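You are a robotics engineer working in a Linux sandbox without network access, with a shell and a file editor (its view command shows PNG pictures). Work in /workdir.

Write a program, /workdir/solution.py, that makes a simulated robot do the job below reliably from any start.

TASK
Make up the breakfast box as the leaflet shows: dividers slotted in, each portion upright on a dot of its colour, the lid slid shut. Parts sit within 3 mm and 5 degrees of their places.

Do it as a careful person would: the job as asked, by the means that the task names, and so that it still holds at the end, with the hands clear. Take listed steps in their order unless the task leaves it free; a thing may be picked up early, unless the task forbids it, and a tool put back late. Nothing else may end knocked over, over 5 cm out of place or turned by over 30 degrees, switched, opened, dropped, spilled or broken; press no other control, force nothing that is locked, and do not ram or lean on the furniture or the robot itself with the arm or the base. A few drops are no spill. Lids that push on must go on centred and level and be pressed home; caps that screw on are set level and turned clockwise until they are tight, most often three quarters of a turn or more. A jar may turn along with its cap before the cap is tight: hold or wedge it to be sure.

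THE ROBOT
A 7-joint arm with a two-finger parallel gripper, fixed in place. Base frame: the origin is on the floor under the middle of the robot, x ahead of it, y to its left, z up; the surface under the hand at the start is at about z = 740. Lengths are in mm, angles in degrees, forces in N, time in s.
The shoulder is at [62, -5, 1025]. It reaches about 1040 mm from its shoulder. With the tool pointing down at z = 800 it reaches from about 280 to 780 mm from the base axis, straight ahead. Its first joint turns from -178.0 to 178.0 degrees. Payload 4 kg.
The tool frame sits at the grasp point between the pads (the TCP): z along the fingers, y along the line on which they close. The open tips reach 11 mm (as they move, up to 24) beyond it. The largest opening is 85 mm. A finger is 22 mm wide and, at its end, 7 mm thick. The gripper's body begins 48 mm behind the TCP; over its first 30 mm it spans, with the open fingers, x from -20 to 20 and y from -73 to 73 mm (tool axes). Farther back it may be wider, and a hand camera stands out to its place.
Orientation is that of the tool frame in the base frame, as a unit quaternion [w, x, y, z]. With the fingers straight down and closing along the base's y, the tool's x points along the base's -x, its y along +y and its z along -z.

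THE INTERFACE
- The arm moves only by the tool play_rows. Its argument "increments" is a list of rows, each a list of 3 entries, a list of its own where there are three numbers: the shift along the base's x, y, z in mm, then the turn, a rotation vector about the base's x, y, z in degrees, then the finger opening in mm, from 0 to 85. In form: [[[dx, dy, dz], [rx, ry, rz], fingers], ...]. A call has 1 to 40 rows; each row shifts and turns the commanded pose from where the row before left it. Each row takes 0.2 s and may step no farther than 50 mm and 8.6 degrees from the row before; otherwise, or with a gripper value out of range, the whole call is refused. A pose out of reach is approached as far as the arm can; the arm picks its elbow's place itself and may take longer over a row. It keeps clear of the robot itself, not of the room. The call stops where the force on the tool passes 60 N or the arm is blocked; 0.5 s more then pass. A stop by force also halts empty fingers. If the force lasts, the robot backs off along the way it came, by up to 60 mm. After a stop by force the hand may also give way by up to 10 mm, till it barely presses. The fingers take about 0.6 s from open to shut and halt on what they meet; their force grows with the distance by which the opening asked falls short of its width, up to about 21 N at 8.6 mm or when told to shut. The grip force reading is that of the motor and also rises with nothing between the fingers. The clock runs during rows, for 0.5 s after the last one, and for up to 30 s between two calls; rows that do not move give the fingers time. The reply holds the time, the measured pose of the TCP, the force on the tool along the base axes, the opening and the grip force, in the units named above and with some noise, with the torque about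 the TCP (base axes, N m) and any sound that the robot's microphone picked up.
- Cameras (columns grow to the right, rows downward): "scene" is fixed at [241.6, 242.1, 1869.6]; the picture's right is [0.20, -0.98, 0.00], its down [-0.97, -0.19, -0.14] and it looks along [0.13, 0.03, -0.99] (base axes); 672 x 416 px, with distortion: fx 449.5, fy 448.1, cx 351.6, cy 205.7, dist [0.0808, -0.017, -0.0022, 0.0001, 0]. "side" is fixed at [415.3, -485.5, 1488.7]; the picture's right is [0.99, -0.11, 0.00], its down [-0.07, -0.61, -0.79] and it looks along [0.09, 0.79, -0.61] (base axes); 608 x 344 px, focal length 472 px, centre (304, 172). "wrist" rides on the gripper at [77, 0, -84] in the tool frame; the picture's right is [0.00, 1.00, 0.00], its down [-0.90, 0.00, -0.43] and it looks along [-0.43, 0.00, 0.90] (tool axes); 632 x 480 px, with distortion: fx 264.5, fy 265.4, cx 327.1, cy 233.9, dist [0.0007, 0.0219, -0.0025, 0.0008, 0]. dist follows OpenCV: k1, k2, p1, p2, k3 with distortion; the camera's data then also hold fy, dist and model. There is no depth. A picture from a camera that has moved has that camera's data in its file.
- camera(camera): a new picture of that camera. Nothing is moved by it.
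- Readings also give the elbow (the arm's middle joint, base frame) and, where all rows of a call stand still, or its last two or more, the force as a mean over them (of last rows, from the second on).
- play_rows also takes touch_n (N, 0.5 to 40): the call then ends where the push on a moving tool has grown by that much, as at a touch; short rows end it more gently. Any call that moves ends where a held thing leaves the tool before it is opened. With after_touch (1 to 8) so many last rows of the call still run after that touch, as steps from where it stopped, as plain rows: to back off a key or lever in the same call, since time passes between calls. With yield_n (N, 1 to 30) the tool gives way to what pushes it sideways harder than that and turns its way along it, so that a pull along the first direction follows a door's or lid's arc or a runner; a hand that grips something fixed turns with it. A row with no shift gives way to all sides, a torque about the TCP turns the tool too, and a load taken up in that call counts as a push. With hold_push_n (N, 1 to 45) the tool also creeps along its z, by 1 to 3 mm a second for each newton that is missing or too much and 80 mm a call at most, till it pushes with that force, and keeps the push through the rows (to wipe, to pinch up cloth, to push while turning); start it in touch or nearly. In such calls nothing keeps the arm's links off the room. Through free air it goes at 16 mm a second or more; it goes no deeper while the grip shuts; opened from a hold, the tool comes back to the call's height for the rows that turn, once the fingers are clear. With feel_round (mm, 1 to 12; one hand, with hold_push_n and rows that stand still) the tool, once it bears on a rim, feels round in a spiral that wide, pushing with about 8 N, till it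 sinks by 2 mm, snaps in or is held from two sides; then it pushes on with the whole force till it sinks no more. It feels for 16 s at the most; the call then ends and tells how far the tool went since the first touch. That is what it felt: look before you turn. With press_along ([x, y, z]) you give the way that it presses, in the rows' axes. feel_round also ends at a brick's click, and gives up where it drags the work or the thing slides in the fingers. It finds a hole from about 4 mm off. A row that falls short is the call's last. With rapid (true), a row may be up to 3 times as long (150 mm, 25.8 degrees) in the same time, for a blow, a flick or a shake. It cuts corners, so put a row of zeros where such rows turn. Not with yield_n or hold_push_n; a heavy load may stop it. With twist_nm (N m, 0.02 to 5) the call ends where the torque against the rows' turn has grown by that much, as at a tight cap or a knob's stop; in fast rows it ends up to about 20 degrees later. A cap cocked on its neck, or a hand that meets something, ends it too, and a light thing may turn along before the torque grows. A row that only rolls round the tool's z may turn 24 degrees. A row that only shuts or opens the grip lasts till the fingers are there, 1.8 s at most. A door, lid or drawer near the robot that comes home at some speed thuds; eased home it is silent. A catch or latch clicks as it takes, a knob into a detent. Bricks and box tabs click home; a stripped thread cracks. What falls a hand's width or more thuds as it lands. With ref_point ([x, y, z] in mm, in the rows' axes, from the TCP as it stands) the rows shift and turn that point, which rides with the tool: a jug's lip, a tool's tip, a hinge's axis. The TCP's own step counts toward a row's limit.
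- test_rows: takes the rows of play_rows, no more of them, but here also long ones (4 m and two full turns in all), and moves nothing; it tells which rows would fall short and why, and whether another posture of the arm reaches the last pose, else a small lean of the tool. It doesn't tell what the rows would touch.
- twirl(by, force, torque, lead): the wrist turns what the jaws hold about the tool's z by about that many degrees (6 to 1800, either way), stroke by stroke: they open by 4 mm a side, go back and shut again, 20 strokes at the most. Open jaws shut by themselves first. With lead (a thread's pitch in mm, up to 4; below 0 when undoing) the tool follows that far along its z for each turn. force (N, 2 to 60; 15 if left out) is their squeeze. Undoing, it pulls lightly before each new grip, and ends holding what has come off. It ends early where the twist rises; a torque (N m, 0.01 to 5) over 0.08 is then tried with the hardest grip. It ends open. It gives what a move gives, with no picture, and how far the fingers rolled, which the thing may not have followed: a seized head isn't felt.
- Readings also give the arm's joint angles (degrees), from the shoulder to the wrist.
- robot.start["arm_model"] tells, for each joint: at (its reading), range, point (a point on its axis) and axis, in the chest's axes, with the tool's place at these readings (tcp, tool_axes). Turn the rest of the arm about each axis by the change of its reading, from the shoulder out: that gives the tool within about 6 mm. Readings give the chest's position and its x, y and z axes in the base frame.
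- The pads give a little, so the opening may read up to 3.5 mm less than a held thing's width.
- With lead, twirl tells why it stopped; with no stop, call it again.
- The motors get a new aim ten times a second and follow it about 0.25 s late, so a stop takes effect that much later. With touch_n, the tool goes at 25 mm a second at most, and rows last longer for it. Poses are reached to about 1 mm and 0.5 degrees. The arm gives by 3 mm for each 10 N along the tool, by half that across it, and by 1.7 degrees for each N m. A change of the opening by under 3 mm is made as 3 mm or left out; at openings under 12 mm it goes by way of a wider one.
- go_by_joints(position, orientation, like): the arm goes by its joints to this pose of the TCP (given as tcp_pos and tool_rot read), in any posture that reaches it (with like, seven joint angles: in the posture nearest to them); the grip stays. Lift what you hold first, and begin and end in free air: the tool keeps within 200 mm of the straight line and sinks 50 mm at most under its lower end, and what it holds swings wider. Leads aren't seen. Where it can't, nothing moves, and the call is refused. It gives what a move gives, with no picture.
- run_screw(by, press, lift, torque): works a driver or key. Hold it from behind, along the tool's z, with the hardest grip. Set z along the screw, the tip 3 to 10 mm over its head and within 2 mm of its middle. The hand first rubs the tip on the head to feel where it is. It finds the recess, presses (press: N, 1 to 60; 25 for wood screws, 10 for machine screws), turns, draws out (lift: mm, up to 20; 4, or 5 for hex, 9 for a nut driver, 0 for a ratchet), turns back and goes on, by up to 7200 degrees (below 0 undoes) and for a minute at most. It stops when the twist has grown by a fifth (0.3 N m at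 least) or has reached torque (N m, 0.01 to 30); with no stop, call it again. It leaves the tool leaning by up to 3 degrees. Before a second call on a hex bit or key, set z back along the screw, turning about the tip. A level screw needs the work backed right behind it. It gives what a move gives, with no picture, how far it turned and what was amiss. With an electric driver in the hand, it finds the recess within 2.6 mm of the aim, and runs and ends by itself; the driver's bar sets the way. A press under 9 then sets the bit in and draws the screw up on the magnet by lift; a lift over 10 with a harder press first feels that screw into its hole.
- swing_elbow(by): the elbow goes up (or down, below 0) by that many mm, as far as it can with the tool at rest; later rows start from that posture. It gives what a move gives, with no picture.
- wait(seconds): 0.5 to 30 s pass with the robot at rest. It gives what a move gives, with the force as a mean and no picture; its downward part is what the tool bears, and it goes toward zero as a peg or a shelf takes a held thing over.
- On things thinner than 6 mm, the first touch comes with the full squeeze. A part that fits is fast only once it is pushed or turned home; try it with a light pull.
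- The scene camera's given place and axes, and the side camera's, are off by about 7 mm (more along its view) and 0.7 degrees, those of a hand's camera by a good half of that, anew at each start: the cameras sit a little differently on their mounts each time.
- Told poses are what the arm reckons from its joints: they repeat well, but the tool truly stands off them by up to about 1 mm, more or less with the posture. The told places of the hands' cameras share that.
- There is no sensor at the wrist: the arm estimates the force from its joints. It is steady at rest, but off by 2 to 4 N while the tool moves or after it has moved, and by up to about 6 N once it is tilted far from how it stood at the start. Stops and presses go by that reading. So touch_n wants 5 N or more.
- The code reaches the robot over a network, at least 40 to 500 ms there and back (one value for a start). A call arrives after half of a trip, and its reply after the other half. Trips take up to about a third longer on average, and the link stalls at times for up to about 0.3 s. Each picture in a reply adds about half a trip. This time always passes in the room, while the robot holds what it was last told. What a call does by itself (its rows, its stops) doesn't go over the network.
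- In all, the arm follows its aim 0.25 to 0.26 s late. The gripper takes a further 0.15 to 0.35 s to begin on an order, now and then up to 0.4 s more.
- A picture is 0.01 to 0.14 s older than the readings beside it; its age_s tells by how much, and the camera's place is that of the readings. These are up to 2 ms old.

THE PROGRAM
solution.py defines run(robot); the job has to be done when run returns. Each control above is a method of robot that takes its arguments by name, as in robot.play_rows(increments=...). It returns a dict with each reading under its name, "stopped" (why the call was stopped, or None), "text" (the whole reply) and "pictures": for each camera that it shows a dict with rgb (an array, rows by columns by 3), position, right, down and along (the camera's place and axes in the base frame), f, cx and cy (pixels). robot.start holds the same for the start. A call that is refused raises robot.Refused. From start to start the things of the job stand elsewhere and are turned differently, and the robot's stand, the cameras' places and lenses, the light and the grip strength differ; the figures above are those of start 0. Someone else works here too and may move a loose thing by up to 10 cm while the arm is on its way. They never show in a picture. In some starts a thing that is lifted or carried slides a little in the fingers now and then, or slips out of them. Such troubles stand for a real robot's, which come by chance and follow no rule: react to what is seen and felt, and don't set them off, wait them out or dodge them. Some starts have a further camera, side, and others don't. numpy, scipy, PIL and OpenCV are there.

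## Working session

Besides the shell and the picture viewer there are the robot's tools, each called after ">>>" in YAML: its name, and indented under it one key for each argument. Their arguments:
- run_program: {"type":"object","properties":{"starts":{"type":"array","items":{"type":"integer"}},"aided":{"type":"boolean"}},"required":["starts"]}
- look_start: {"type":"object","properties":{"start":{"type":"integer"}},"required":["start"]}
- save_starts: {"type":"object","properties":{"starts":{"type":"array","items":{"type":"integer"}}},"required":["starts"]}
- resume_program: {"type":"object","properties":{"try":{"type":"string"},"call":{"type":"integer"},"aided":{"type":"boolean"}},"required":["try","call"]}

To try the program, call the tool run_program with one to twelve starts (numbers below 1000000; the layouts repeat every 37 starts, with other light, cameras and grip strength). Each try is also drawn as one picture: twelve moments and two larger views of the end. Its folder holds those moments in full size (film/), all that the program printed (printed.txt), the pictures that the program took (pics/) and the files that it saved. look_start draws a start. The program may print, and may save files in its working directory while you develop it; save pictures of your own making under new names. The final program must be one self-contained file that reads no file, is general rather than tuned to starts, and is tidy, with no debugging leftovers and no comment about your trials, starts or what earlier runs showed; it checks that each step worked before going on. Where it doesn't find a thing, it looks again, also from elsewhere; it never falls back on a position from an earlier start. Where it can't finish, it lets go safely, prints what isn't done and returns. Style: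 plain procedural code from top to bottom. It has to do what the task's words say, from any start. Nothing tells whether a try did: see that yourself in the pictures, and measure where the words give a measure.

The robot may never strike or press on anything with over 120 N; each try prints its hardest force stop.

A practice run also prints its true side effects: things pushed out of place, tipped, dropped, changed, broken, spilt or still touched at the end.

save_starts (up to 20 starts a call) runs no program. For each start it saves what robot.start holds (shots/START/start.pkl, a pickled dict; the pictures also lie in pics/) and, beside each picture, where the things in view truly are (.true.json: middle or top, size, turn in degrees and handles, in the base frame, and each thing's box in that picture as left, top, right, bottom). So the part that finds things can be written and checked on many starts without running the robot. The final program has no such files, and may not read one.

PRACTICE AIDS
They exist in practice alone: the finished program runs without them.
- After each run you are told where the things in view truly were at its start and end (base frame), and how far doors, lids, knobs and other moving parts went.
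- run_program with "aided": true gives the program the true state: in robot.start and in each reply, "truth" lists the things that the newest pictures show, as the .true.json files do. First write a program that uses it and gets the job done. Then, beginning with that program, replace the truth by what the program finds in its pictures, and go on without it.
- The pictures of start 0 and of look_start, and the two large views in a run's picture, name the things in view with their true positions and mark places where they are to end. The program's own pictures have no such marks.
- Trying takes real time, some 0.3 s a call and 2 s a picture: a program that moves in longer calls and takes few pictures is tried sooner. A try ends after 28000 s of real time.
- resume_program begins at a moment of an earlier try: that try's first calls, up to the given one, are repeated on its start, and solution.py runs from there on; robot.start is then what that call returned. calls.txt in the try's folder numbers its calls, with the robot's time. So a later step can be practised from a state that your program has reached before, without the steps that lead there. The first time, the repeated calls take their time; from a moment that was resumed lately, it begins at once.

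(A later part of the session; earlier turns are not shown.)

```bash
cd /workdir && cat src/30_cam.py src/40_box.py
```

```text
# ----------------------------------------------------------------- cameras

def told_pose(picture):
    axes = np.array([picture["right"], picture["down"], picture["along"]]).T
    return pose(picture["position"], Rotation.from_matrix(axes).as_matrix())


def note_mount(picture):
    """Average the told place of the hand camera on the tool."""
    arm.mounts.append(chain(inverse(arm.at), chain(arm.base, told_pose(picture))))
    arm.mount = pose(np.mean([m.p for m in arm.mounts], axis=0),
                     Rotation.from_matrix([m.R for m in arm.mounts]).mean().as_matrix())


def make_view(picture, on_hand):
    rgb = np.asarray(picture["rgb"], np.float32)[..., :3]
    view = SimpleNamespace(
        rgb=rgb, maps=None, told=told_pose(picture), on_hand=on_hand, width=arm.width,
        focal=np.array([picture["f"], picture.get("fy", picture["f"])]),
        centre=np.array([picture["cx"], picture["cy"]]),
        dist=np.array(picture.get("dist", np.zeros(5)), float))
    return aimed(view, arm.camera_error)


def aimed(view, camera_error):
    """The view with its camera and tool poses in the present frame."""
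    told = chain(arm.base, view.told)
    view.camera = nudged(told, camera_error) if view.on_hand else told
    view.tool = chain(told, inverse(arm.mount)) if view.on_hand else None
    return view


def look():
    settle()
    picture = arm.robot.camera(camera="wrist")["pictures"]["wrist"]
    note_mount(picture)
    return make_view(picture, True)


def project(view, points):
    q = local(view.camera, points)
    depth = np.maximum(q[..., 2], 1e-3)
    x, y = np.clip(q[..., 0] / depth, -1.7, 1.7), np.clip(q[..., 1] / depth, -1.7, 1.7)
    k1, k2, p1, p2, k3 = view.dist
    r = np.minimum(x * x + y * y, 3.0)
    radial = 1 + r * (k1 + r * (k2 + r * k3))
    return view.centre + view.focal * np.stack(
        [x * radial + 2 * p1 * x * y + p2 * (r + 2 * x * x),
         y * radial + 2 * p2 * x * y + p1 * (r + 2 * y * y)], axis=-1)


def in_sight(view, points):
    """Which points lie in the picture and not behind the gripper."""
    uv = project(view, points)
    seen = np.all((uv > 3) & (uv < np.array(view.rgb.shape[1::-1]) - 4), axis=-1)
    if view.on_hand:
        eye = local(view.tool, view.camera.p)
        q = local(view.tool, points)
        for side in np.linspace(-13.0, 13.0, 5):
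            part = (eye[0] - side) / np.maximum(eye[0] - q[..., 0], 1e-3)
            hit = eye + part[..., None] * (q - eye)
            finger = (hit[..., 2] < tip_reach(view.width) + 3) & (np.abs(hit[..., 1]) > view.width / 2 - 2)
            seen &= ~((part < 1) & (finger | (hit[..., 2] < -35)))
    return seen


def first_hit(solids, eye, points, margin):
    """The part of the way from the eye to each point at which it first meets one of these solids, each taken as a block."""
    part = np.full(np.shape(points)[:-1], np.inf)
    for solid in solids:
        start = local(solid.pose, eye)
        span = local(solid.pose, points) - start + 1e-6
        near, far = (-solid.half - margin - start) / span, (solid.half + margin - start) / span
        enter, leave = np.minimum(near, far).max(axis=-1), np.maximum(near, far).min(axis=-1)
        part = np.where((enter <= leave) & (leave >= 0), np.minimum(part, enter), part)
    return part


def seen_past(solids, margin=1.0):
    """A test like in_sight that also leaves out what these solids hide."""
    return lambda view, points: in_sight(view, points) & (first_hit(solids, view.camera.p, points, margin) > 1)


def sample(image, uv):
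    where = [uv[..., 1], uv[..., 0]]
    if image.ndim == 2:
        return map_coordinates(image, where, order=1, mode="nearest")
    return np.stack([sample(image[..., c], uv) for c in range(image.shape[2])], axis=-1)


def grid(low, high, cell, height):
    xs, ys = (np.arange(a, b, cell) for a, b in zip(low, high))
    return np.stack([*np.meshgrid(xs, ys), np.full((len(ys), len(xs)), float(height))], axis=-1)


def plan_view(view, image, points):
    """The image as seen from above on a grid of points, and which of them are in sight."""
    uv = project(view, points).astype(np.float32)
    return cv2.remap(image, uv, None, cv2.INTER_LINEAR), in_sight(view, points)


def shade(rgb):
    """Colours as lightness, redness and yellowness, on a logarithmic scale."""
    r, g, b = np.moveaxis(np.log(np.asarray(rgb, np.float32) + 6), -1, 0)
    return np.stack([(r + g + b) / 3, r - g, (r + g) / 2 - b], axis=-1)


def unshade(tones):
    light, red, yellow = np.moveaxis(tones, -1, 0)
    return np.exp(np.stack([light + red / 2 + yellow / 3, light - red / 2 + yellow / 3, light - 2 * yellow / 3], -1)) - 6


def colour_maps(view):
    """For each kind of surface, how likely it is at each pixel; bright tones clip as they do in the picture."""
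    if view.maps is None:
        spread = np.float32([0.2, 0.04, 0.06])
        tone = shade(cv2.GaussianBlur(view.rgb, (0, 0), 0.8) * arm.gain)
        middle = np.median(tone[:260, :, 0])
        pixels = (tone / spread).reshape(-1, 3)
        likes = {}
        for name, ends in TONES.items():
            tones = np.vstack([np.linspace(pale, deep, 12) + X * (middle + more)
                               for pale, deep in zip(ends[::2], ends[1::2]) for more in (-0.22, 0.0)])
            tones = shade(np.clip(unshade(tones), 0, 255 * arm.gain)) / spread
            gaps = np.min(np.sum(tones ** 2, axis=1)[:, None] - 2 * tones @ pixels.T, axis=0) + np.sum(pixels ** 2, axis=1)
            likes[name] = ((1 + np.maximum(gaps, 0) / 4) ** -3).reshape(tone.shape[:2])
        total = sum(likes.values()) + 0.002
        view.maps = {name: like / total for name, like in likes.items()}
    return view.maps


def mean_plan(views, image_of, points):
    """The mean of the plan views of image_of(view) over the views that see each point."""
    plans = [plan_view(view, image_of(view), points) for view in views]
    return sum(image * seen for image, seen in plans) / np.maximum(sum(seen for _, seen in plans), 1)


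def find_edges(view, image, outline, reach, least):
    """For each point of an outline the strongest edge within reach pixels across it.

    In a one-channel image only steps down toward the outside count. Returns the
    edges' pixels, the outline's normals and which points have an edge.
    """
    points, tangents, outward = outline
    uv = project(view, points)
    normals = unit(project(view, points + 0.5 * tangents) - uv)[:, ::-1] * [1, -1]
    normals *= np.where(np.sum(normals * (project(view, points + 0.5 * outward) - uv), axis=1) < 0, -1, 1)[:, None]
    steps = np.arange(-reach - 2, reach + 2.01, 0.5)
    slope = gaussian_filter1d(sample(image, uv[:, None] + normals[:, None] * steps[:, None]),
                              1.5, axis=1, order=1, mode="nearest") * 2
    strength = np.linalg.norm(slope, axis=2) if image.ndim == 3 else -slope
    peak = (strength[:, 1:-1] >= strength[:, :-2]) & (strength[:, 1:-1] > strength[:, 2:])
    merit = strength[:, 1:-1] * peak * (np.abs(steps[1:-1]) <= reach) * (1 - 0.5 * (steps[1:-1] / reach) ** 2)
    best, rows = merit.argmax(axis=1) + 1, np.arange(len(uv))
    before, top, after = (strength[rows, best + k] for k in (-1, 0, 1))
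    offset = steps[best] + 0.25 * np.clip((after - before) / np.maximum(2 * top - before - after, 1e-9), -1, 1)
    found = (merit.max(axis=1) > 0) & (top > least)
    return uv + normals * offset[:, None], normals, found


def sights_of(views, outline, usable=in_sight, channels=slice(3)):
    """What fit_outline needs of each view; outline(x, eye) gives points, tangents and outward directions."""
    return [(view, view.rgb[..., channels], outline, usable) for view in views]


def fit_outline(sights, spread, reaches, least=2.5):
    """Fit the numbers x of the sights' outlines to the edges in their pictures.

    spread tells how far each number is likely to lie from 0. Returns x and the share
    of the usable outline that has an edge right on it.
    """
    spread = np.asarray(spread, float)
    x = np.zeros(len(spread))
    for reach in reaches:
        edges, expected = [], 0
        for view, image, outline, usable in sights:
            shape = outline(x, view.camera.p)
            seen = usable(view, shape[0]) & shape[2].any(axis=1)
            uv, normals, found = find_edges(view, image, shape, reach, least)
            edges.append((view, outline, uv, normals, found & seen))
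            expected += seen.sum()

        def misses(x):
            return np.concatenate([np.sum((project(view, outline(x, view.camera.p)[0]) - uv) * normals, axis=1)[ok]
                                   for view, outline, uv, normals, ok in edges])

        def residuals(x):
            gaps, scale = misses(x), max(0.5, reach / 4)
            return np.r_[np.sign(gaps) * scale * np.sqrt(np.log1p((gaps / scale) ** 2)), x / spread]

        x = least_squares(residuals, x, x_scale=spread, max_nfev=12).x
    return x, np.sum(np.abs(misses(x)) < 1.0) / (expected + 8)


def line_outline(a, b, outward, spacing):
    a, b = np.array(a, float), np.array(b, float)
    count = max(2, round(np.linalg.norm(b - a) / spacing))
    points = a + (np.arange(count)[:, None] + 0.5) / count * (b - a)
    return points, np.tile(unit(b - a), (count, 1)), np.tile(outward, (count, 1))


def ring_outline(centre, radius, count):
    angles = np.linspace(0, 2 * np.pi, count, endpoint=False)
    outward = np.stack([np.cos(angles), np.sin(angles), np.zeros(count)], axis=1)
    return centre + radius * outward, np.cross(Z, outward), outward


def block_outline(frame, size, eye, spacing):
    """The edges of a block; only those that bound its shape as seen from the eye point outward."""
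    eye, half, axes = local(frame, eye), np.asarray(size) / 2, np.eye(3)
    edges = []
    for (i, j, k), a, b in itertools.product(((0, 1, 2), (1, 2, 0), (2, 0, 1)), (1, -1), (1, -1)):
        outward = a * axes[j] + b * axes[k]
        bounds = (a * eye[j] > half[j]) != (b * eye[k] > half[k])
        edges.append(line_outline((outward - axes[i]) * half, (outward + axes[i]) * half, outward * bounds,
                                  min(spacing, half[i] / 2)))
    return moved_outline(frame, joined(edges))


def joined(outlines):
    return tuple(np.concatenate(parts) for parts in zip(*outlines))


def moved_outline(frame, outline):
    points, tangents, outward = outline
    return place(frame, points), tangents @ frame.R.T, outward @ frame.R.T


def best_matches(maps, patterns, points, yaws):
    """For each cell of a grid the best score and yaw of a pattern laid over the maps.

    Each map has its pattern, an array of (x, y, weight).
    """
    cell = points[0, 1, 0] - points[0, 0, 0]
    height, width = points.shape[:2]
    best = np.full((height, width), -np.inf, np.float32)
    best_yaw = np.zeros_like(best)
    pad = math.ceil(max(np.hypot(p[:, 0], p[:, 1]).max() for p in patterns) / cell) + 1
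    maps = [np.pad(m.astype(np.float32), pad) for m in maps]
    for yaw in yaws:
        score = np.zeros_like(best)
        for image, pattern in zip(maps, patterns):
            spots = np.round(pattern[:, :2] @ turn(Z * yaw)[:2, :2].T / cell).astype(int) + pad
            for (col, row), weight in zip(spots, pattern[:, 2].astype(np.float32)):
                score += weight * image[row:row + height, col:col + width]
        best_yaw[score > best] = yaw
        best = np.maximum(best, score)
    return best, best_yaw


def peak_pose(scores, yaws, points):
    spot = np.unravel_index(scores.argmax(), scores.shape)
    return pose(points[spot], turn(Z * float(yaws[spot]))), float(scores[spot])


def peaks(scores, points, count, apart, least):
    """The grid indices of the highest scores that lie this far apart."""
    scores = scores.copy()
    for _ in range(count):
        spot = np.unravel_index(scores.argmax(), scores.shape)
        if scores[spot] < least:
            return
        yield spot
        scores[np.linalg.norm(points - points[spot], axis=-1) < apart] = -np.inf


def viewpoint(target, distance, yaw, tilt):
    """The tool pose from which the hand camera sees the target a little above its picture's middle."""
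    R = tool_down(yaw, tilt)
    gaze = arm.mount.R @ turn(X * 12.0) @ Z
    return pose(target - R @ (distance * gaze + arm.mount.p), R)


def look_at(target, distance, yaw=90.0, tilt=15.0):
    """Look at a target from the view nearest to the one asked for that the arm can take."""
    changes = itertools.product(range(-180, 180, 10), range(-20, 55, 5), range(0, 121, 20))
    for more, lean, farther in sorted(changes, key=lambda c: abs(c[0]) + 2 * abs(c[1] - tilt) + c[2] / 2):
        tool = viewpoint(np.asarray(target, float), distance + farther, yaw + more, lean)
        if tool.p[2] > 100 and reach_margin(tool, 20.0, 127.0) > 2 and clearance(tool, 85.0, []) > 15 and not shunned(tool):
            travel(tool)
            return look()
    raise Trouble("there is no place to look from")


# ----------------------------------------------------------------- the box

def divider_size(index):
    return np.array([SHORT if index else LONG, THICK, HIGH])


def plate(at, index):
    return block(at, np.zeros(3), divider_size(index))


def divider_slot(index):
    """Where the long divider (0) and the short ones (1 to 4) belong."""
    if index == 0:
        return chain(bench.box, pose(Z * HIGH / 2, np.eye(3)))
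    return chain(bench.box, pose([(index - 2.5) * PITCH, 0, HIGH / 2], turn(Z * 90)))


def box_block():
    return block(bench.box, Z * RIM / 2, (*2 * (INNER + WALL), RIM))


def box_walls():
    (length, width), middle = INNER + WALL / 2, RIM / 2
    return [block(bench.box, (0, width, middle), (2 * length + WALL, WALL, RIM)),
            block(bench.box, (0, -width, middle), (2 * length + WALL, WALL, RIM)),
            block(bench.box, (-length, 0, middle), (WALL, 2 * width, RIM)),
            block(bench.box, (length, 0, SILL / 2), (WALL, 2 * width, SILL))]


def box_floor():
    return block(bench.box, Z * MAT / 2, (*2 * (INNER + WALL), -MAT))


def dot_solids(colours):
    return [block(bench.box, dot, (2 * DOT_RADIUS, 2 * DOT_RADIUS, 0.0)) for dot, colour in zip(DOTS, COLOURS) if colour in colours]


def box_solids():
    """The box's walls and what has been put into it."""
    dividers = [plate(divider_slot(index), index) for index in range(bench.dividers)]
    portions = [can(chain(bench.box, pose(dot + Z * PORTIONS[colour][1] / 2, np.eye(3))), *PORTIONS[colour])
                for dot, colour in zip(DOTS[:bench.packed], COLOURS)]
    return box_walls() + dividers + portions


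@functools.lru_cache(maxsize=None)
def dots_outline():
    return joined([ring_outline(dot, DOT_RADIUS, 24) for dot in DOTS])


def rim_outline(eye):
    """The edges of the box's rim; an outer edge counts only where the wall's outer face is out of view."""
    edges = []
    for side, (more, out) in itertools.product((1, -1), ((0.0, -1), (WALL, 1))):
        (x, y), end = INNER + more, SILL if side > 0 else RIM
        along, across = side * out * ((out < 0) | (side * eye[:2] < (x, y)))
        edges.append(line_outline((2 - x, side * y, RIM), (x - 8, side * y, RIM), Y * across, 4.0))
        edges.append(line_outline((side * x, 6 - y, end), (side * x, y - 6, end), X * along, 3.0))
    return joined(edges)


def spot_box(view, low, high, height, yaws):
    """The box's rough pose from its pattern of dots, and about how many dots bear it out."""
    points = grid(low, high, 4.0, height)
    image, seen = plan_view(view, cv2.blur(view.rgb, (2, 2)), points)
    image = np.clip(image, 0, 255).astype(np.uint8)
    contrast = shade(cv2.blur(image, (3, 3))) - shade(cv2.medianBlur(image, 19))
    maps = [np.exp(-0.5 * np.sum(((contrast - DOT_SHADES[c]) / [0.2, 0.11, 0.15]) ** 2, axis=-1)) for c in COLOURS]
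    maps = [cv2.dilate(cv2.blur(m * seen, (3, 3)), np.ones((3, 3))) for m in maps]
    patterns = [np.array([[x, y, 1.0]]) for x, y, _ in DOTS]
    return peak_pose(*best_matches(maps, patterns, points, yaws), points)


def outward_yaw(point):
    return heading(point - shoulder())


def find_box():
    """Find the box roughly, and set up the bench frame on it."""
    pictures, home = arm.robot.start["pictures"], arm.at
    for swing in (0.0, 45.0, -45.0, 90.0, -90.0, 0.0):
        if swing:
            spot = turn(Z * swing) @ home.p
            move(pose(spot, tool_down(heading(spot), 20.0)), step=20.0)
            pictures = {name: arm.robot.camera(camera=name)["pictures"][name] for name in pictures}
        found, score = max((spot_box(make_view(picture, name == "wrist"), (-500, -1000), (1100, 1000),
                                     FLOOR_IN_BASE, range(0, 360, 3)) for name, picture in pictures.items()),
                           key=lambda match: match[1])
        if score > 4.5:
            use_frame(found)
            bench.box = ORIGIN
            return
    raise Trouble("the box was not found")


def fit_camera(views):
    """Measure the box and the hand camera's error together; returns the share of the dots' rims that fit."""
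    spread = np.array([10, 10, 0.5, 2, 5, 5, 5, 0.5, 0.5, 0.5])

    def as_seen(x, view):
        error = chain(view.camera, inverse(nudged(view.camera, x[4:])))
        return chain(error, on_ground(bench.box, x))

    def dots_in(view):
        return sights_of([view], lambda x, eye: moved_outline(as_seen(x, view), dots_outline()),
                         seen_past(box_walls(), 4.0))[0]

    def accept(x):
        bench.box = on_ground(bench.box, x)
        arm.camera_error = arm.camera_error + x[4:]
        for view in views:
            aimed(view, arm.camera_error)

    yaws = heading(bench.box.R[:, 0]) + np.arange(-4, 4.1)
    spots = [(view, *spot_box(view, bench.box.p[:2] - (230, 140), bench.box.p[:2] + (230, 140), 0.0, yaws))
             for view in views]

    def misses(x):
        gaps = [(project(view, place(as_seen(x, view), DOTS)) - project(view, place(spot, DOTS))).ravel() / 8
                for view, spot, score in spots if score > 4]
        return np.concatenate([*gaps, x / spread])

    accept(least_squares(misses, np.zeros(10), x_scale=spread, loss="soft_l1").x)
    for reaches in ((10, 7, 4), (3, 2, 2)):
        x, share = fit_outline([dots_in(view) for view in views], spread, reaches, 3.0)
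        accept(x)
    return share


def balance_colours(views):
    """Take out the camera's colour cast: the dark dots never clip, and together they are nearly grey."""
    rings = [ring_outline(dot, 10.0, 12)[0] for dot, colour in zip(DOTS, COLOURS)
             if colour in ("purple", "brown", "green", "black")]
    dark = np.mean([np.log(np.median(np.vstack([sample(view.rgb, project(view, ring)) for view in views]), axis=0))
                    for ring in rings], axis=0)
    arm.gain = np.float32(np.exp(dark.mean() - dark + [0.02, -0.005, -0.015]))


def calibrate():
    """Look at the dots from all round, and put the bench frame on the box as measured."""
    ahead = outward_yaw(np.zeros(3))
    for _ in range(3):
        views = [look_at(bench.box.p, 330.0, ahead, 20.0)]
        bench.box, _ = spot_box(views[0], (-320, -240), (320, 240), 0.0, np.arange(-30, 30.1, 1.5))
        for along, distance, yaw, tilt in ((-60, 260, 110, 15), (0, 240, 50, 0), (0, 220, 0, 20),
                                           (0, 240, -50, 25), (60, 260, -110, 5)):
            views.append(look_at(place(bench.box, X * along), distance, ahead + yaw, tilt))
        if fit_camera(views) > 0.7:
            use_frame(bench.box)
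            bench.box = ORIGIN
            balance_colours([aimed(view, arm.camera_error) for view in views])
            return
    raise Trouble("the box's dots were not seen well")


def on_ground(at, x):
    return nudged(at, [*x[:3], 0, 0, x[3]])


def fit_box(views, at):
    """The box's pose fitted to its rim and to the dots that can be seen, and the share of them that fit."""
    bench.box = at

    def sights_in(view):
        hiding = held_solids(view.tool) + ([block(bench.lid, np.zeros(3), LID)] if bench.lid else [])
        edges = rim_outline(local(at, view.camera.p))
        return (sights_of([view], lambda x, eye: moved_outline(on_ground(at, x), edges), seen_past(hiding), 0)
                + sights_of([view], lambda x, eye: moved_outline(on_ground(at, x), dots_outline()),
                            seen_past(hiding + box_solids(), 3.0)))

    x, share = fit_outline([sight for view in views for sight in sights_in(view)],
                           [2, 2, 0.4 * len(views), 0.7], (12, 7, 3, 2), 3.0)
    return on_ground(at, x), share


def spot_rim(view, near):
    """The box's rough pose from its rim alone, which shows as a light band."""
    points = grid(near.p[:2] - (320, 220), near.p[:2] + (320, 220), 2.0, RIM)
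    light, seen = plan_view(view, np.log(view.rgb[..., 0] + 6), points)
    band = np.clip(cv2.blur(light, (3, 3)) - cv2.blur(light, (7, 7)), -0.08, 0.08) * seen
    x, y = INNER + WALL / 2
    pattern = np.array([(along, side, 1.0) for along in np.linspace(-x, x, 28) for side in (y, -y)]
                       + [(-x, across, 1.5) for across in np.linspace(-y, y, 12)])
    found, _ = peak_pose(*best_matches([band], [pattern], points, heading(near.R[:, 0]) + np.arange(-35, 35.1)), points)
    return shifted(found, Z * (near.p[2] - RIM))


def track_box(view=None):
    """Measure the box, which stands loose, in this view; without one, or if it is not there, look for it."""
    known = bench.box
    if view:
        bench.box, share = fit_box([view], known)
        if share > 0.6:
            return
    for distance, yaw, tilt in ((290.0, 0, 20), (380.0, 40, 25), (380.0, -40, 10)):
        view = look_at(known.p + Z * 30, distance, outward_yaw(known.p) + yaw, tilt)
        for start in (known, spot_rim(view, known)):
            bench.box, share = fit_box([view], start)
            if share > 0.6:
                return
    bench.box = known
    raise Trouble("the box was lost from sight")
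```

```bash
cd /workdir && cat src/45_hunt.py src/50_dividers.py
```

```text
# ------------------------------------------------ finding what has fallen

def scatter(count):
    """Two rows of numbers that spread this many points evenly over the unit square."""
    steps = np.arange(count) + 0.5
    return steps / count, steps * 0.618034 % 1


def surface_of(solid):
    """Points all over a solid's surface in its own frame, and their outward normals scaled by the area they stand for."""
    half, parts = solid.half, []
    if solid.round:
        for end, count, area in ((0, 72, 4 * half[2]), (1, 24, half[0]), (-1, 24, half[0])):
            a, b = scatter(count)
            outward = np.array([level(360 * angle) for angle in b])
            points = outward * np.sqrt(a)[:, None] + Z * end if end else outward + np.outer(2 * a - 1, Z)
            parts.append((points * half, (np.tile(Z * end, (count, 1)) if end else outward) * np.pi * half[0] * area / count))
        return joined(parts)
    for axis, side in itertools.product(range(3), (1, -1)):
        area = 4 * np.prod(half) / half[axis]
        count = min(55, round(math.sqrt(area) / 1.3))
        points = np.insert(2 * np.array(scatter(count)) - 1, axis, side, axis=0).T
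        parts.append((points * half, np.tile(np.eye(3)[axis] * side * area / count, (count, 1))))
    return joined(parts)


def clue_from(view, likeness, alike, others):
    """How much each pixel speaks for or against a thing of this likeness, and how far off the known solids are there."""
    rows, columns = likeness.shape
    pixels = grid((0.5, 0.5), (columns, rows), 2.0, 0.0)[..., :2]
    lens = np.c_[np.eye(3, 2) * view.focal, [*view.centre, 1]]
    slopes = cv2.undistortPoints(pixels.reshape(-1, 1, 2), lens, view.dist).reshape(pixels.shape)
    rays, eye = unit(np.dstack([slopes, np.ones(slopes.shape[:2])])) @ view.camera.R.T, view.camera.p
    beyond = block(ORIGIN, (0, TABLE_EDGE - 1000, TABLE), (4000, 2000, 0))
    to_alike, to_others = first_hit(alike + [beyond], eye, eye + rays, 1.5), first_hit(others, eye, eye + rays, 0.0)
    depth, news, free = (cv2.resize(np.float32(image), (columns, rows), interpolation=cv2.INTER_NEAREST) for image in (
        np.minimum(to_alike, to_others), np.where(to_alike < to_others + 4, 0.1, 1.0), in_sight(view, eye + 200 * rays)))
    return SimpleNamespace(view=view, depth=depth, evidence=free * cv2.blur(news * likeness - 0.7 * (1 - likeness), (3, 3)))


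def explained(clue, solid):
    """A clue without the evidence for this solid."""
    outline = np.int32(project(clue.view, place(solid.pose, surface_of(solid)[0])).round())
    mask = cv2.dilate(cv2.fillConvexPoly(np.zeros(clue.depth.shape, np.uint8), cv2.convexHull(outline), 1), np.ones((7, 7)))
    return SimpleNamespace(view=clue.view, depth=clue.depth, evidence=np.where(mask, np.minimum(clue.evidence, 0), clue.evidence))


def evidence_at(clue, points):
    uv = np.clip(np.int32(project(clue.view, points) + 0.5), 0, np.array(clue.depth.shape[::-1]) - 1)
    spots = uv[..., 1], uv[..., 0]
    return clue.evidence[spots] * (np.linalg.norm(points - clue.view.camera.p, axis=-1) < clue.depth[spots] + 2)


def hunt_scores(clues, shape, centres, turns, solids):
    """How well a shape in each of these poses covers the evidence in the views, neither sunk into anything nor afloat."""
    points, normals = (np.float32(part @ turns.as_matrix().transpose(0, 2, 1)) for part in surface_of(shape))
    points += centres[:, None]
    cover = 0.0
    for clue in clues:
        to_eye = clue.view.camera.p - centres
        weight = (clue.view.camera.p[2] - 20) ** 2 / np.linalg.norm(to_eye, axis=1) / np.maximum(to_eye[:, 2], 80) ** 2 / len(clues)
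        cover += weight * np.sum(np.maximum(np.einsum("nkj,nj->nk", normals, to_eye), 0) * evidence_at(clue, points), axis=1)
    points = points[:, ::3]
    near = [solid for solid in solids if distance_to(solid, centres).min() < shape.half.max() + 20]
    gaps = np.min([points[..., 2] - TABLE] + [distance_to(solid, points) for solid in near], axis=0)
    props = np.minimum(gaps, points[..., 2] - MAT)
    afloat = np.max([np.where((points - centres[:, None]) @ side > -8, props, 50).min(axis=1)
                     for side in (X, -X, Y, -Y)], axis=0)
    return (4 * cover / np.linalg.norm(normals[0], axis=1).sum()
            - 0.05 * np.maximum(-gaps, 0).mean(axis=1) - 0.02 * np.maximum(afloat - 8, 0))


def hunt_score(clues, solid, solids):
    return float(hunt_scores(clues, solid, solid.pose.p[None], Rotation.from_matrix([solid.pose.R]), solids)[0])


def guesses_among(points, shape, random):
    """Poses of a shape that lies along pairs of these points."""
    length, count = 2 * shape.half.max(), 2500
    starts, ends = random.choice(points, count), random.choice(points, (count, 12))
    spans = np.linalg.norm(ends - starts[:, None], axis=2)
    spans[spans > length] = 0
    span = spans.max(axis=1)[:, None]
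    along = unit(ends[np.arange(count), spans.argmax(axis=1)] - starts + 1e-3)
    across = unit(np.cross(along, random.normal(size=(count, 3))))
    axes = np.roll([along, across, np.cross(along, across)], shape.half.argmax(), axis=0)
    centres = starts + along * (span + (length - span) * random.uniform(-1, 1, (count, 1))) / 2
    return centres, Rotation.from_matrix(axes.transpose(1, 2, 0))


def hunt(clues, shape, spot, reach, solids):
    """The likeliest poses of a shape that lies anyhow within reach of a spot, with their scores; found by breeding guesses."""
    random, found = np.random.default_rng(0), []
    points = random.uniform((*spot[:2] - reach, TABLE), (*spot[:2] + reach, 90.0), (400000, 3))
    votes = np.array([evidence_at(clue, points) for clue in clues])
    points = points[(votes.min(axis=0) > -0.3) & (np.sum(votes > 0.4, axis=0) >= 2) & (points[:, 1] > TABLE_EDGE)]
    levers = np.hypot(shape.half[[1, 2, 0]], shape.half[[2, 0, 1]])
    while len(points) > 8 and len(found) < 3:
        centres, turns = guesses_among(points, shape, random)
        for size in np.geomspace(1.0, 0.06, 30):
            parents = np.tile(np.argsort(-hunt_scores(clues, shape, centres, turns, solids))[:20], 16)
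            jitter = random.normal(0, size, (len(parents), 6)) * random.integers(0, 2, (len(parents), 6))
            jitter[:20] = 0
            centres = centres[parents] + turns[parents].apply(jitter[:, :3] * (6 + shape.half / 8))
            turns = turns[parents] * Rotation.from_rotvec(jitter[:, 3:] * 8 / levers)
        best = SimpleNamespace(pose=pose(centres[0], turns[0].as_matrix()), half=shape.half, round=shape.round)
        found.append((hunt_score(clues, best, solids), best.pose))
        clues = [explained(clue, best) for clue in clues]
        points = points[np.sum([evidence_at(clue, points) > 0.4 for clue in clues], axis=0) >= 2]
    return sorted(found, key=lambda candidate: -candidate[0])


def views_round(spot, distance, apart, sides=3):
    """Views of a spot from different sides."""
    ahead = outward_yaw(spot)
    return [look_at(spot + apart * shift * level(ahead + angle), distance, ahead, 30.0)
            for shift, angle in ((1.0, 90), (0.75, 180), (1.0, -90), (1.3, 0))[:sides]]


def sightings(shape, likeness, last, alike, others, least=0.15):
    """Look for a fallen thing, first where it last was; yields each likely pose with the clues from close by."""
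    def clues_round(spot, distance, apart):
        return [clue_from(view, likeness(view), alike, others) for view in views_round(spot, distance, apart, 4)]

    size = shape.half.max()
    for spot in np.array([last * [1, 1, 0], bench.box.p, (-280, -100, 0), (0, -160, 0), (280, -100, 0), (450, -60, 0)]):
        for score, at in hunt(clues_round(spot, 300.0, 110.0), shape, spot, 220.0 + size, alike + others):
            debug("far", at.p, score)
            if score > 0.8 * least:
                clues = clues_round(at.p, 160.0 + 0.7 * size, 90.0)
                for score, seen in hunt(clues, shape, at.p, 40.0 + size, alike + others)[:1]:
                    debug("near", seen.p, score)
                    if score > least:
                        yield seen, clues


def walnut_in(view):
    """How likely each pixel shows walnut, which is redder than the pale wood, and darker in the shade."""
    light, red, yellow = np.moveaxis(shade(cv2.GaussianBlur(view.rgb, (0, 0), 0.8) * arm.gain), -1, 0)
    light = light - np.median(light[:260])
    ruddy = red + 0.012 - yellow * (0.633 - 0.113 * yellow + 0.07 * light)
    dim = np.clip((-0.3 - light) / 0.4, 0, 1)
    margins = [ruddy / (0.02 + 0.025 * np.maximum(-0.6 - light, 0)), (0.16 - ruddy) / 0.04,
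               (yellow - 0.16 * (1 - dim)) / 0.06, (red - 0.12 + 0.08 * dim) / 0.04, (0.35 - light) / 0.15]
    return np.clip(0.5 + np.min(margins, axis=0) / 2, 0, 1)


# ------------------------------------------------------------ the dividers

def fit_block(views, size, at, spread, reaches, hiding=()):
    """Fit a block to the edges in the views; spread is for its shift and turn in its own axes."""
    sights = sights_of(views, lambda x, eye: block_outline(nudged(at, x), size, eye, 4.0), seen_past(hiding))
    x, share = fit_outline(sights, spread, reaches)
    return nudged(at, x), share


def spot_dividers(views, index, taken):
    """The poses of the dividers of this kind that stand outside the solids that are taken, the nearest to the box first."""
    points = grid((-480, -280), (480, 100), 2.5, HIGH - 5)
    plans = [plan_view(view, colour_maps(view)["brown"], points) for view in views]
    walnut = np.min([np.where(seen, image, 1.0) for image, seen in plans], axis=0)
    walnut *= (sum(seen for _, seen in plans) > 0) & np.all([distance_to(solid, points) > 4 for solid in taken], axis=0)
    size = divider_size(index)
    end = size[0] / 2
    pattern = np.array([(x, y, weight / 16) for x in np.linspace(4 - end, end - 4, 16)
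                        for y, weight in ((0, 0.8), (-12, -0.3), (12, -0.3))]
                       + [(side * (end + more), 0, -0.02 * np.sign(more)) for side in (1, -1)
                          for more in (-10, -7, -4.5, -2, 2, 4.5, 7, 10)])
    scores, yaws = best_matches([cv2.GaussianBlur(walnut, (0, 0), 0.6)], [pattern], points, np.arange(0, 180, 1.0))
    found = []
    for _ in range(min(4, 5 - bench.dividers) if index else 1):
        at, score = peak_pose(scores, yaws, points)
        scores[distance_to(plate(at, index), points) < 25] = 0
        at, share = fit_block(views, size, shifted(at, Z * (2.5 - HIGH / 2)), [4, 2, 1, 0.3, 0.3, 1], (6, 3, 2), [box_block()])
        found += [at] * bool(score > 0.35 and share > 0.5)
    return sorted(found, key=lambda at: np.linalg.norm(at.p - bench.box.p))


def find_dividers(index, taken=()):
    """The poses of the dividers of this kind that stand in their rack, the nearest to the box first."""
    racks = [(0, -110), (-290, -70)]
    for x, y in [racks[index > 0], racks[index == 0], (280, -100), (-200, -180), racks[index > 0]]:
        views = [look_at((x - 20, y - 20, 20), 300.0, 90.0, 18.0), look_at((x + 20, y, 20), 270.0, 70.0, 15.0)]
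        found = spot_dividers(views, index, [box_block(), *taken])
        if found:
            return found
    raise Trouble("no divider was found")


def rack_under(dividers, size):
    middle = np.mean([at.p for at in dividers], axis=0) * [1, 1, 0] + Z * (MAT + RACK_HEIGHT / 2)
    return block(pose(middle, dividers[0].R), np.zeros(3), (*size, RACK_HEIGHT))


def find_parts():
    """Note where the racks, the short dividers, the lid and the portions are."""
    long, = find_dividers(0)
    bench.racked = find_dividers(1, [block(long, np.zeros(3), (LONG + 10, 25, HIGH))])
    if len(bench.racked) < 4:
        raise Trouble("not all short dividers were found")
    bench.racks = [rack_under([long], LONG_RACK), rack_under(bench.racked, SHORT_RACK)]
    bench.rack_home = bench.racks[1].pose.p
    bench.loose_lid = find_lid()
    survey()


def racked_plates():
    return [plate(at, 1) for at in bench.racked]


def lid_solids(at):
    return [block(at, np.zeros(3), LID), lid_handle(at)]


def divider_obstacles():
    return box_solids() + bench.racks + racked_plates() + lid_solids(bench.loose_lid) + portion_solids()


def ground_under(solid):
    """The level of the mat, or of the table where the solid reaches lower than that."""
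    return TABLE if solid.pose.p[2] - np.abs(solid.pose.R[2]) @ solid.half < MAT - 4 else MAT


def face_hold(at, index, solids, least=8):
    """A way to take a divider by its faces, at least this deep from its top edge, or None.

    One that lies too flat for the hand is rolled up about its foot as the fingers close, and gives way as it does.
    """
    slot, ground = divider_slot(index), ground_under(plate(at, index))
    asides = (17.0, 30.0) if index else (0.0, 20.0, -20.0)
    for roll in (0.0, 15.0, 25.0, 35.0, 45.0):
        foot = nudged(at, [0, 0, -HIGH / 2, -roll * np.sign(at.R[2, 1]), 0, 0])
        rolled = nudged(foot, [0, 0, HIGH / 2, 0, 0, 0])
        opening = round(12 + 2 * HIGH * math.sin(math.radians(roll)))
        give = HIGH * (1 - math.cos(math.radians(roll))) + tip_reach(THICK) - tip_reach(opening)
        for aside, tilt, yaw in itertools.product(asides, range(0, 45, 5), (0.0, 180.0)) if rolled.R[2, 2] > 0.5 else ():
            R = tool_down(yaw, tilt)
            for depth in range(18, least - 1, -1):
                grip = pose(Z * (HIGH / 2 - depth + 11 * abs(R[0, 2])) - aside * level(yaw) - R[:, 2] * tip_reach(THICK), R)
                tool = chain(rolled, shifted(grip, -Z * give))
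                puts = [chain(nudged(slot, [0, 0, 0, 0, 0, spin]), grip) for spin in (0, 180)]
                if not reachable(tool):
                    break
                if (all(clearance(shifted(tool, rolled.R[:, 2] * back), width, solids, ground) > 2.5
                        for back, width in ((0, opening), (0, THICK), (15, opening), (30, opening)))
                        and any(reachable(put) and clearance(put, 12.0, box_walls()) > 2.5 for put in puts)):
                    return SimpleNamespace(grip=shifted(grip, -Z * give / 3), tool=tool, opening=opening, way=rolled.R[:, 2])
    return None


def take_by_faces(at, index, hold):
    """Take a divider, and bring it upright."""
    travel(shifted(hold.tool, hold.way * 40 + Z * 20), opening=85.0)
    spread = [2 if index else 0.01, 2, 0.3, 0.01, 0.01, 0.5] if at.R[2, 2] > 0.9 else [0.3] * 6
    seen, share = fit_block([look()], divider_size(index), at, spread, (6, 3, 2), divider_obstacles())
    debug("hover", share, local(at, seen.p))
    if share < 0.45:
        raise Trouble("the divider is no longer where it was")
    tool = chain(seen, chain(inverse(at), hold.tool))
    set_fingers(hold.opening)
    reach_down(tool, 32.0 + hold.opening / 5, "divider", hold.way)
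    bench.astray = at
    grasp("divider", plate(inverse(hold.grip), index), THICK, 0.0)
    move(shifted(tool, Z * 25), step=6.0)
    if hold.way[2] < 0.99:
        high = shifted(chain(arm.aim, arm.held.pose), Z * max(0.0, TRAVEL - arm.aim.p[2]))
        move(tool_for(high), tool_for(pose(high.p, turn(Z * heading(high.R[:, 0])))), step=15.0, swivel=5.0)
    put = tool_for(divider_slot(index))
    if not reachable(put) or clearance(put, 12.0, box_walls()) < 2.5:
        arm.held.pose = nudged(arm.held.pose, [0, 0, 0, 0, 0, 180])


def take_divider(index):
    bench.astray = bench.racks[min(index, 1)].pose
    at, *others = find_dividers(index)
    if index:
        bench.racked = others
    square = heading(divider_slot(index).R[:, 0])
    at = pose(at.p, turn(Z * (square + wrap(heading(at.R[:, 0]) - square, 180.0))))
    hold = face_hold(at, index, divider_obstacles())
    if not hold:
        raise Trouble("the divider is out of reach")
    take_by_faces(at, index, hold)


def measure_held_divider(view):
    seen, share = fit_block([view], 2 * arm.held.half, chain(view.tool, arm.held.pose),
                            [3, 0.5, 0.5, 0.1, 0.5, 0.3], (8, 4, 2))
    debug_held(view, seen, share)
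    if share < 0.4:
        raise Trouble("the divider is not seen in the hand")
    arm.held.pose = chain(inverse(view.tool), seen)


def check_divider(index):
    """See from above that a divider sits in its slots."""
    free_hand()
    view = look()
    track_box(view)
    slot = divider_slot(index)
    at, share = fit_block([view], divider_size(index), slot, [0.5, 1, 2, 0.1, 0.5, 0.3], (8, 4, 2), box_solids())
    debug("check", share, local(slot, at.p))
    if share < 0.4:
        raise Trouble("the divider is not seen in its slots")
    if np.linalg.norm(at.p - slot.p) > 2.8:
        raise Trouble("the divider does not sit in its slots")


def level_divider(index):
    """Press the held divider on the box's rim: that levels it in the fingers, and tells how deep it sits in them."""
    x, y = (INNER + WALL / 2) * ((-1, 0) if index else (0, -1))
    rest = pose(place(bench.box, [x, y, RIM + HIGH / 2]), divider_slot(index).R)
    travel(tool_for(shifted(rest, Z * 30)))
    move(tool_for(shifted(rest, -Z * 12)), step=2.5, touch_n=6.0)
    move(shifted(arm.aim, -Z * 12), step=2.5)
    now = chain(arm.at, arm.held.pose)
    debug("levelled", now.p - rest.p, arm.force)
    arm.held.pose = chain(inverse(arm.at), pose([*now.p[:2], rest.p[2]], turn(Z * heading(now.R[:, 0]))))
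    move(shifted(arm.aim, Z * 35), step=6.0)


def lower_divider(index):
    """Bring the held divider in askew, square it between the walls and lower it; returns whether it got into its slots."""
    def over_slot(height, yaw):
        return tool_for(nudged(divider_slot(index), [0, 0, height, 0, 0, yaw]))

    skew = 25.0 if index else 15.0
    skew = max((skew, -skew), key=lambda yaw: reach_margin(over_slot(76, yaw)))
    travel(over_slot(76, skew))
    view = look()
    measure_held_divider(view)
    track_box(view)
    travel(over_slot(76, skew))
    if not move(over_slot(46, skew), step=5.0, touch_n=8.0):
        move(over_slot(46, skew / 2), over_slot(46, 0), swivel=2.5)
        move(over_slot(-1.5, 0), step=3.0, touch_n=12.0)
        if (arm.at.p - over_slot(0, 0).p)[2] < 22:
            return True
        move(over_slot(46, 0), over_slot(46, skew), step=5.0, swivel=2.5)
    move(over_slot(76, skew), step=5.0)
    track_box(look())
    return False


def press_divider(index):
    """Press a divider that sticks in its slots down with both fingertips."""
    slot, opening = divider_slot(index), 70.0
    for along in (0.0, 0.0, 0.0) if index else (0.0, 90.0, -90.0, 0.0, -90.0, 90.0, 0.0):
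        turns = [slot.R @ tool_down(yaw, tilt) for tilt in range(0, 25, 5) for yaw in (90, -90)]
        tools = [pose(place(slot, [along, 0, HIGH / 2]) - R[:, 2] * tip_reach(opening), R) for R in turns]
        for tool in list(filter(reachable, tools))[:1]:
            travel(shifted(tool, Z * 40), opening=opening)
            move(shifted(tool, -Z * 3), step=3.0, touch_n=18.0)
            height = (arm.at.p - tool.p)[2]
            debug("pressed", along, height)
            move(shifted(tool, Z * 40), step=8.0)
            if height < 1.5 and not along:
                return
    raise Trouble("the divider sticks in its slots")


def slot_divider(index):
    if bench.astray:
        recover_divider(index)
    else:
        take_divider(index)
    for _ in range(5):
        if lower_divider(index):
            bench.astray = chain(arm.at, arm.held.pose)
            release(10.0)
            if local(divider_slot(index), bench.astray.p)[2] > 2:
                press_divider(index)
            check_divider(index)
            bench.astray, bench.dividers = None, index + 1
            return
        level_divider(index)
    raise Trouble("the divider does not go down into its slots")
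```

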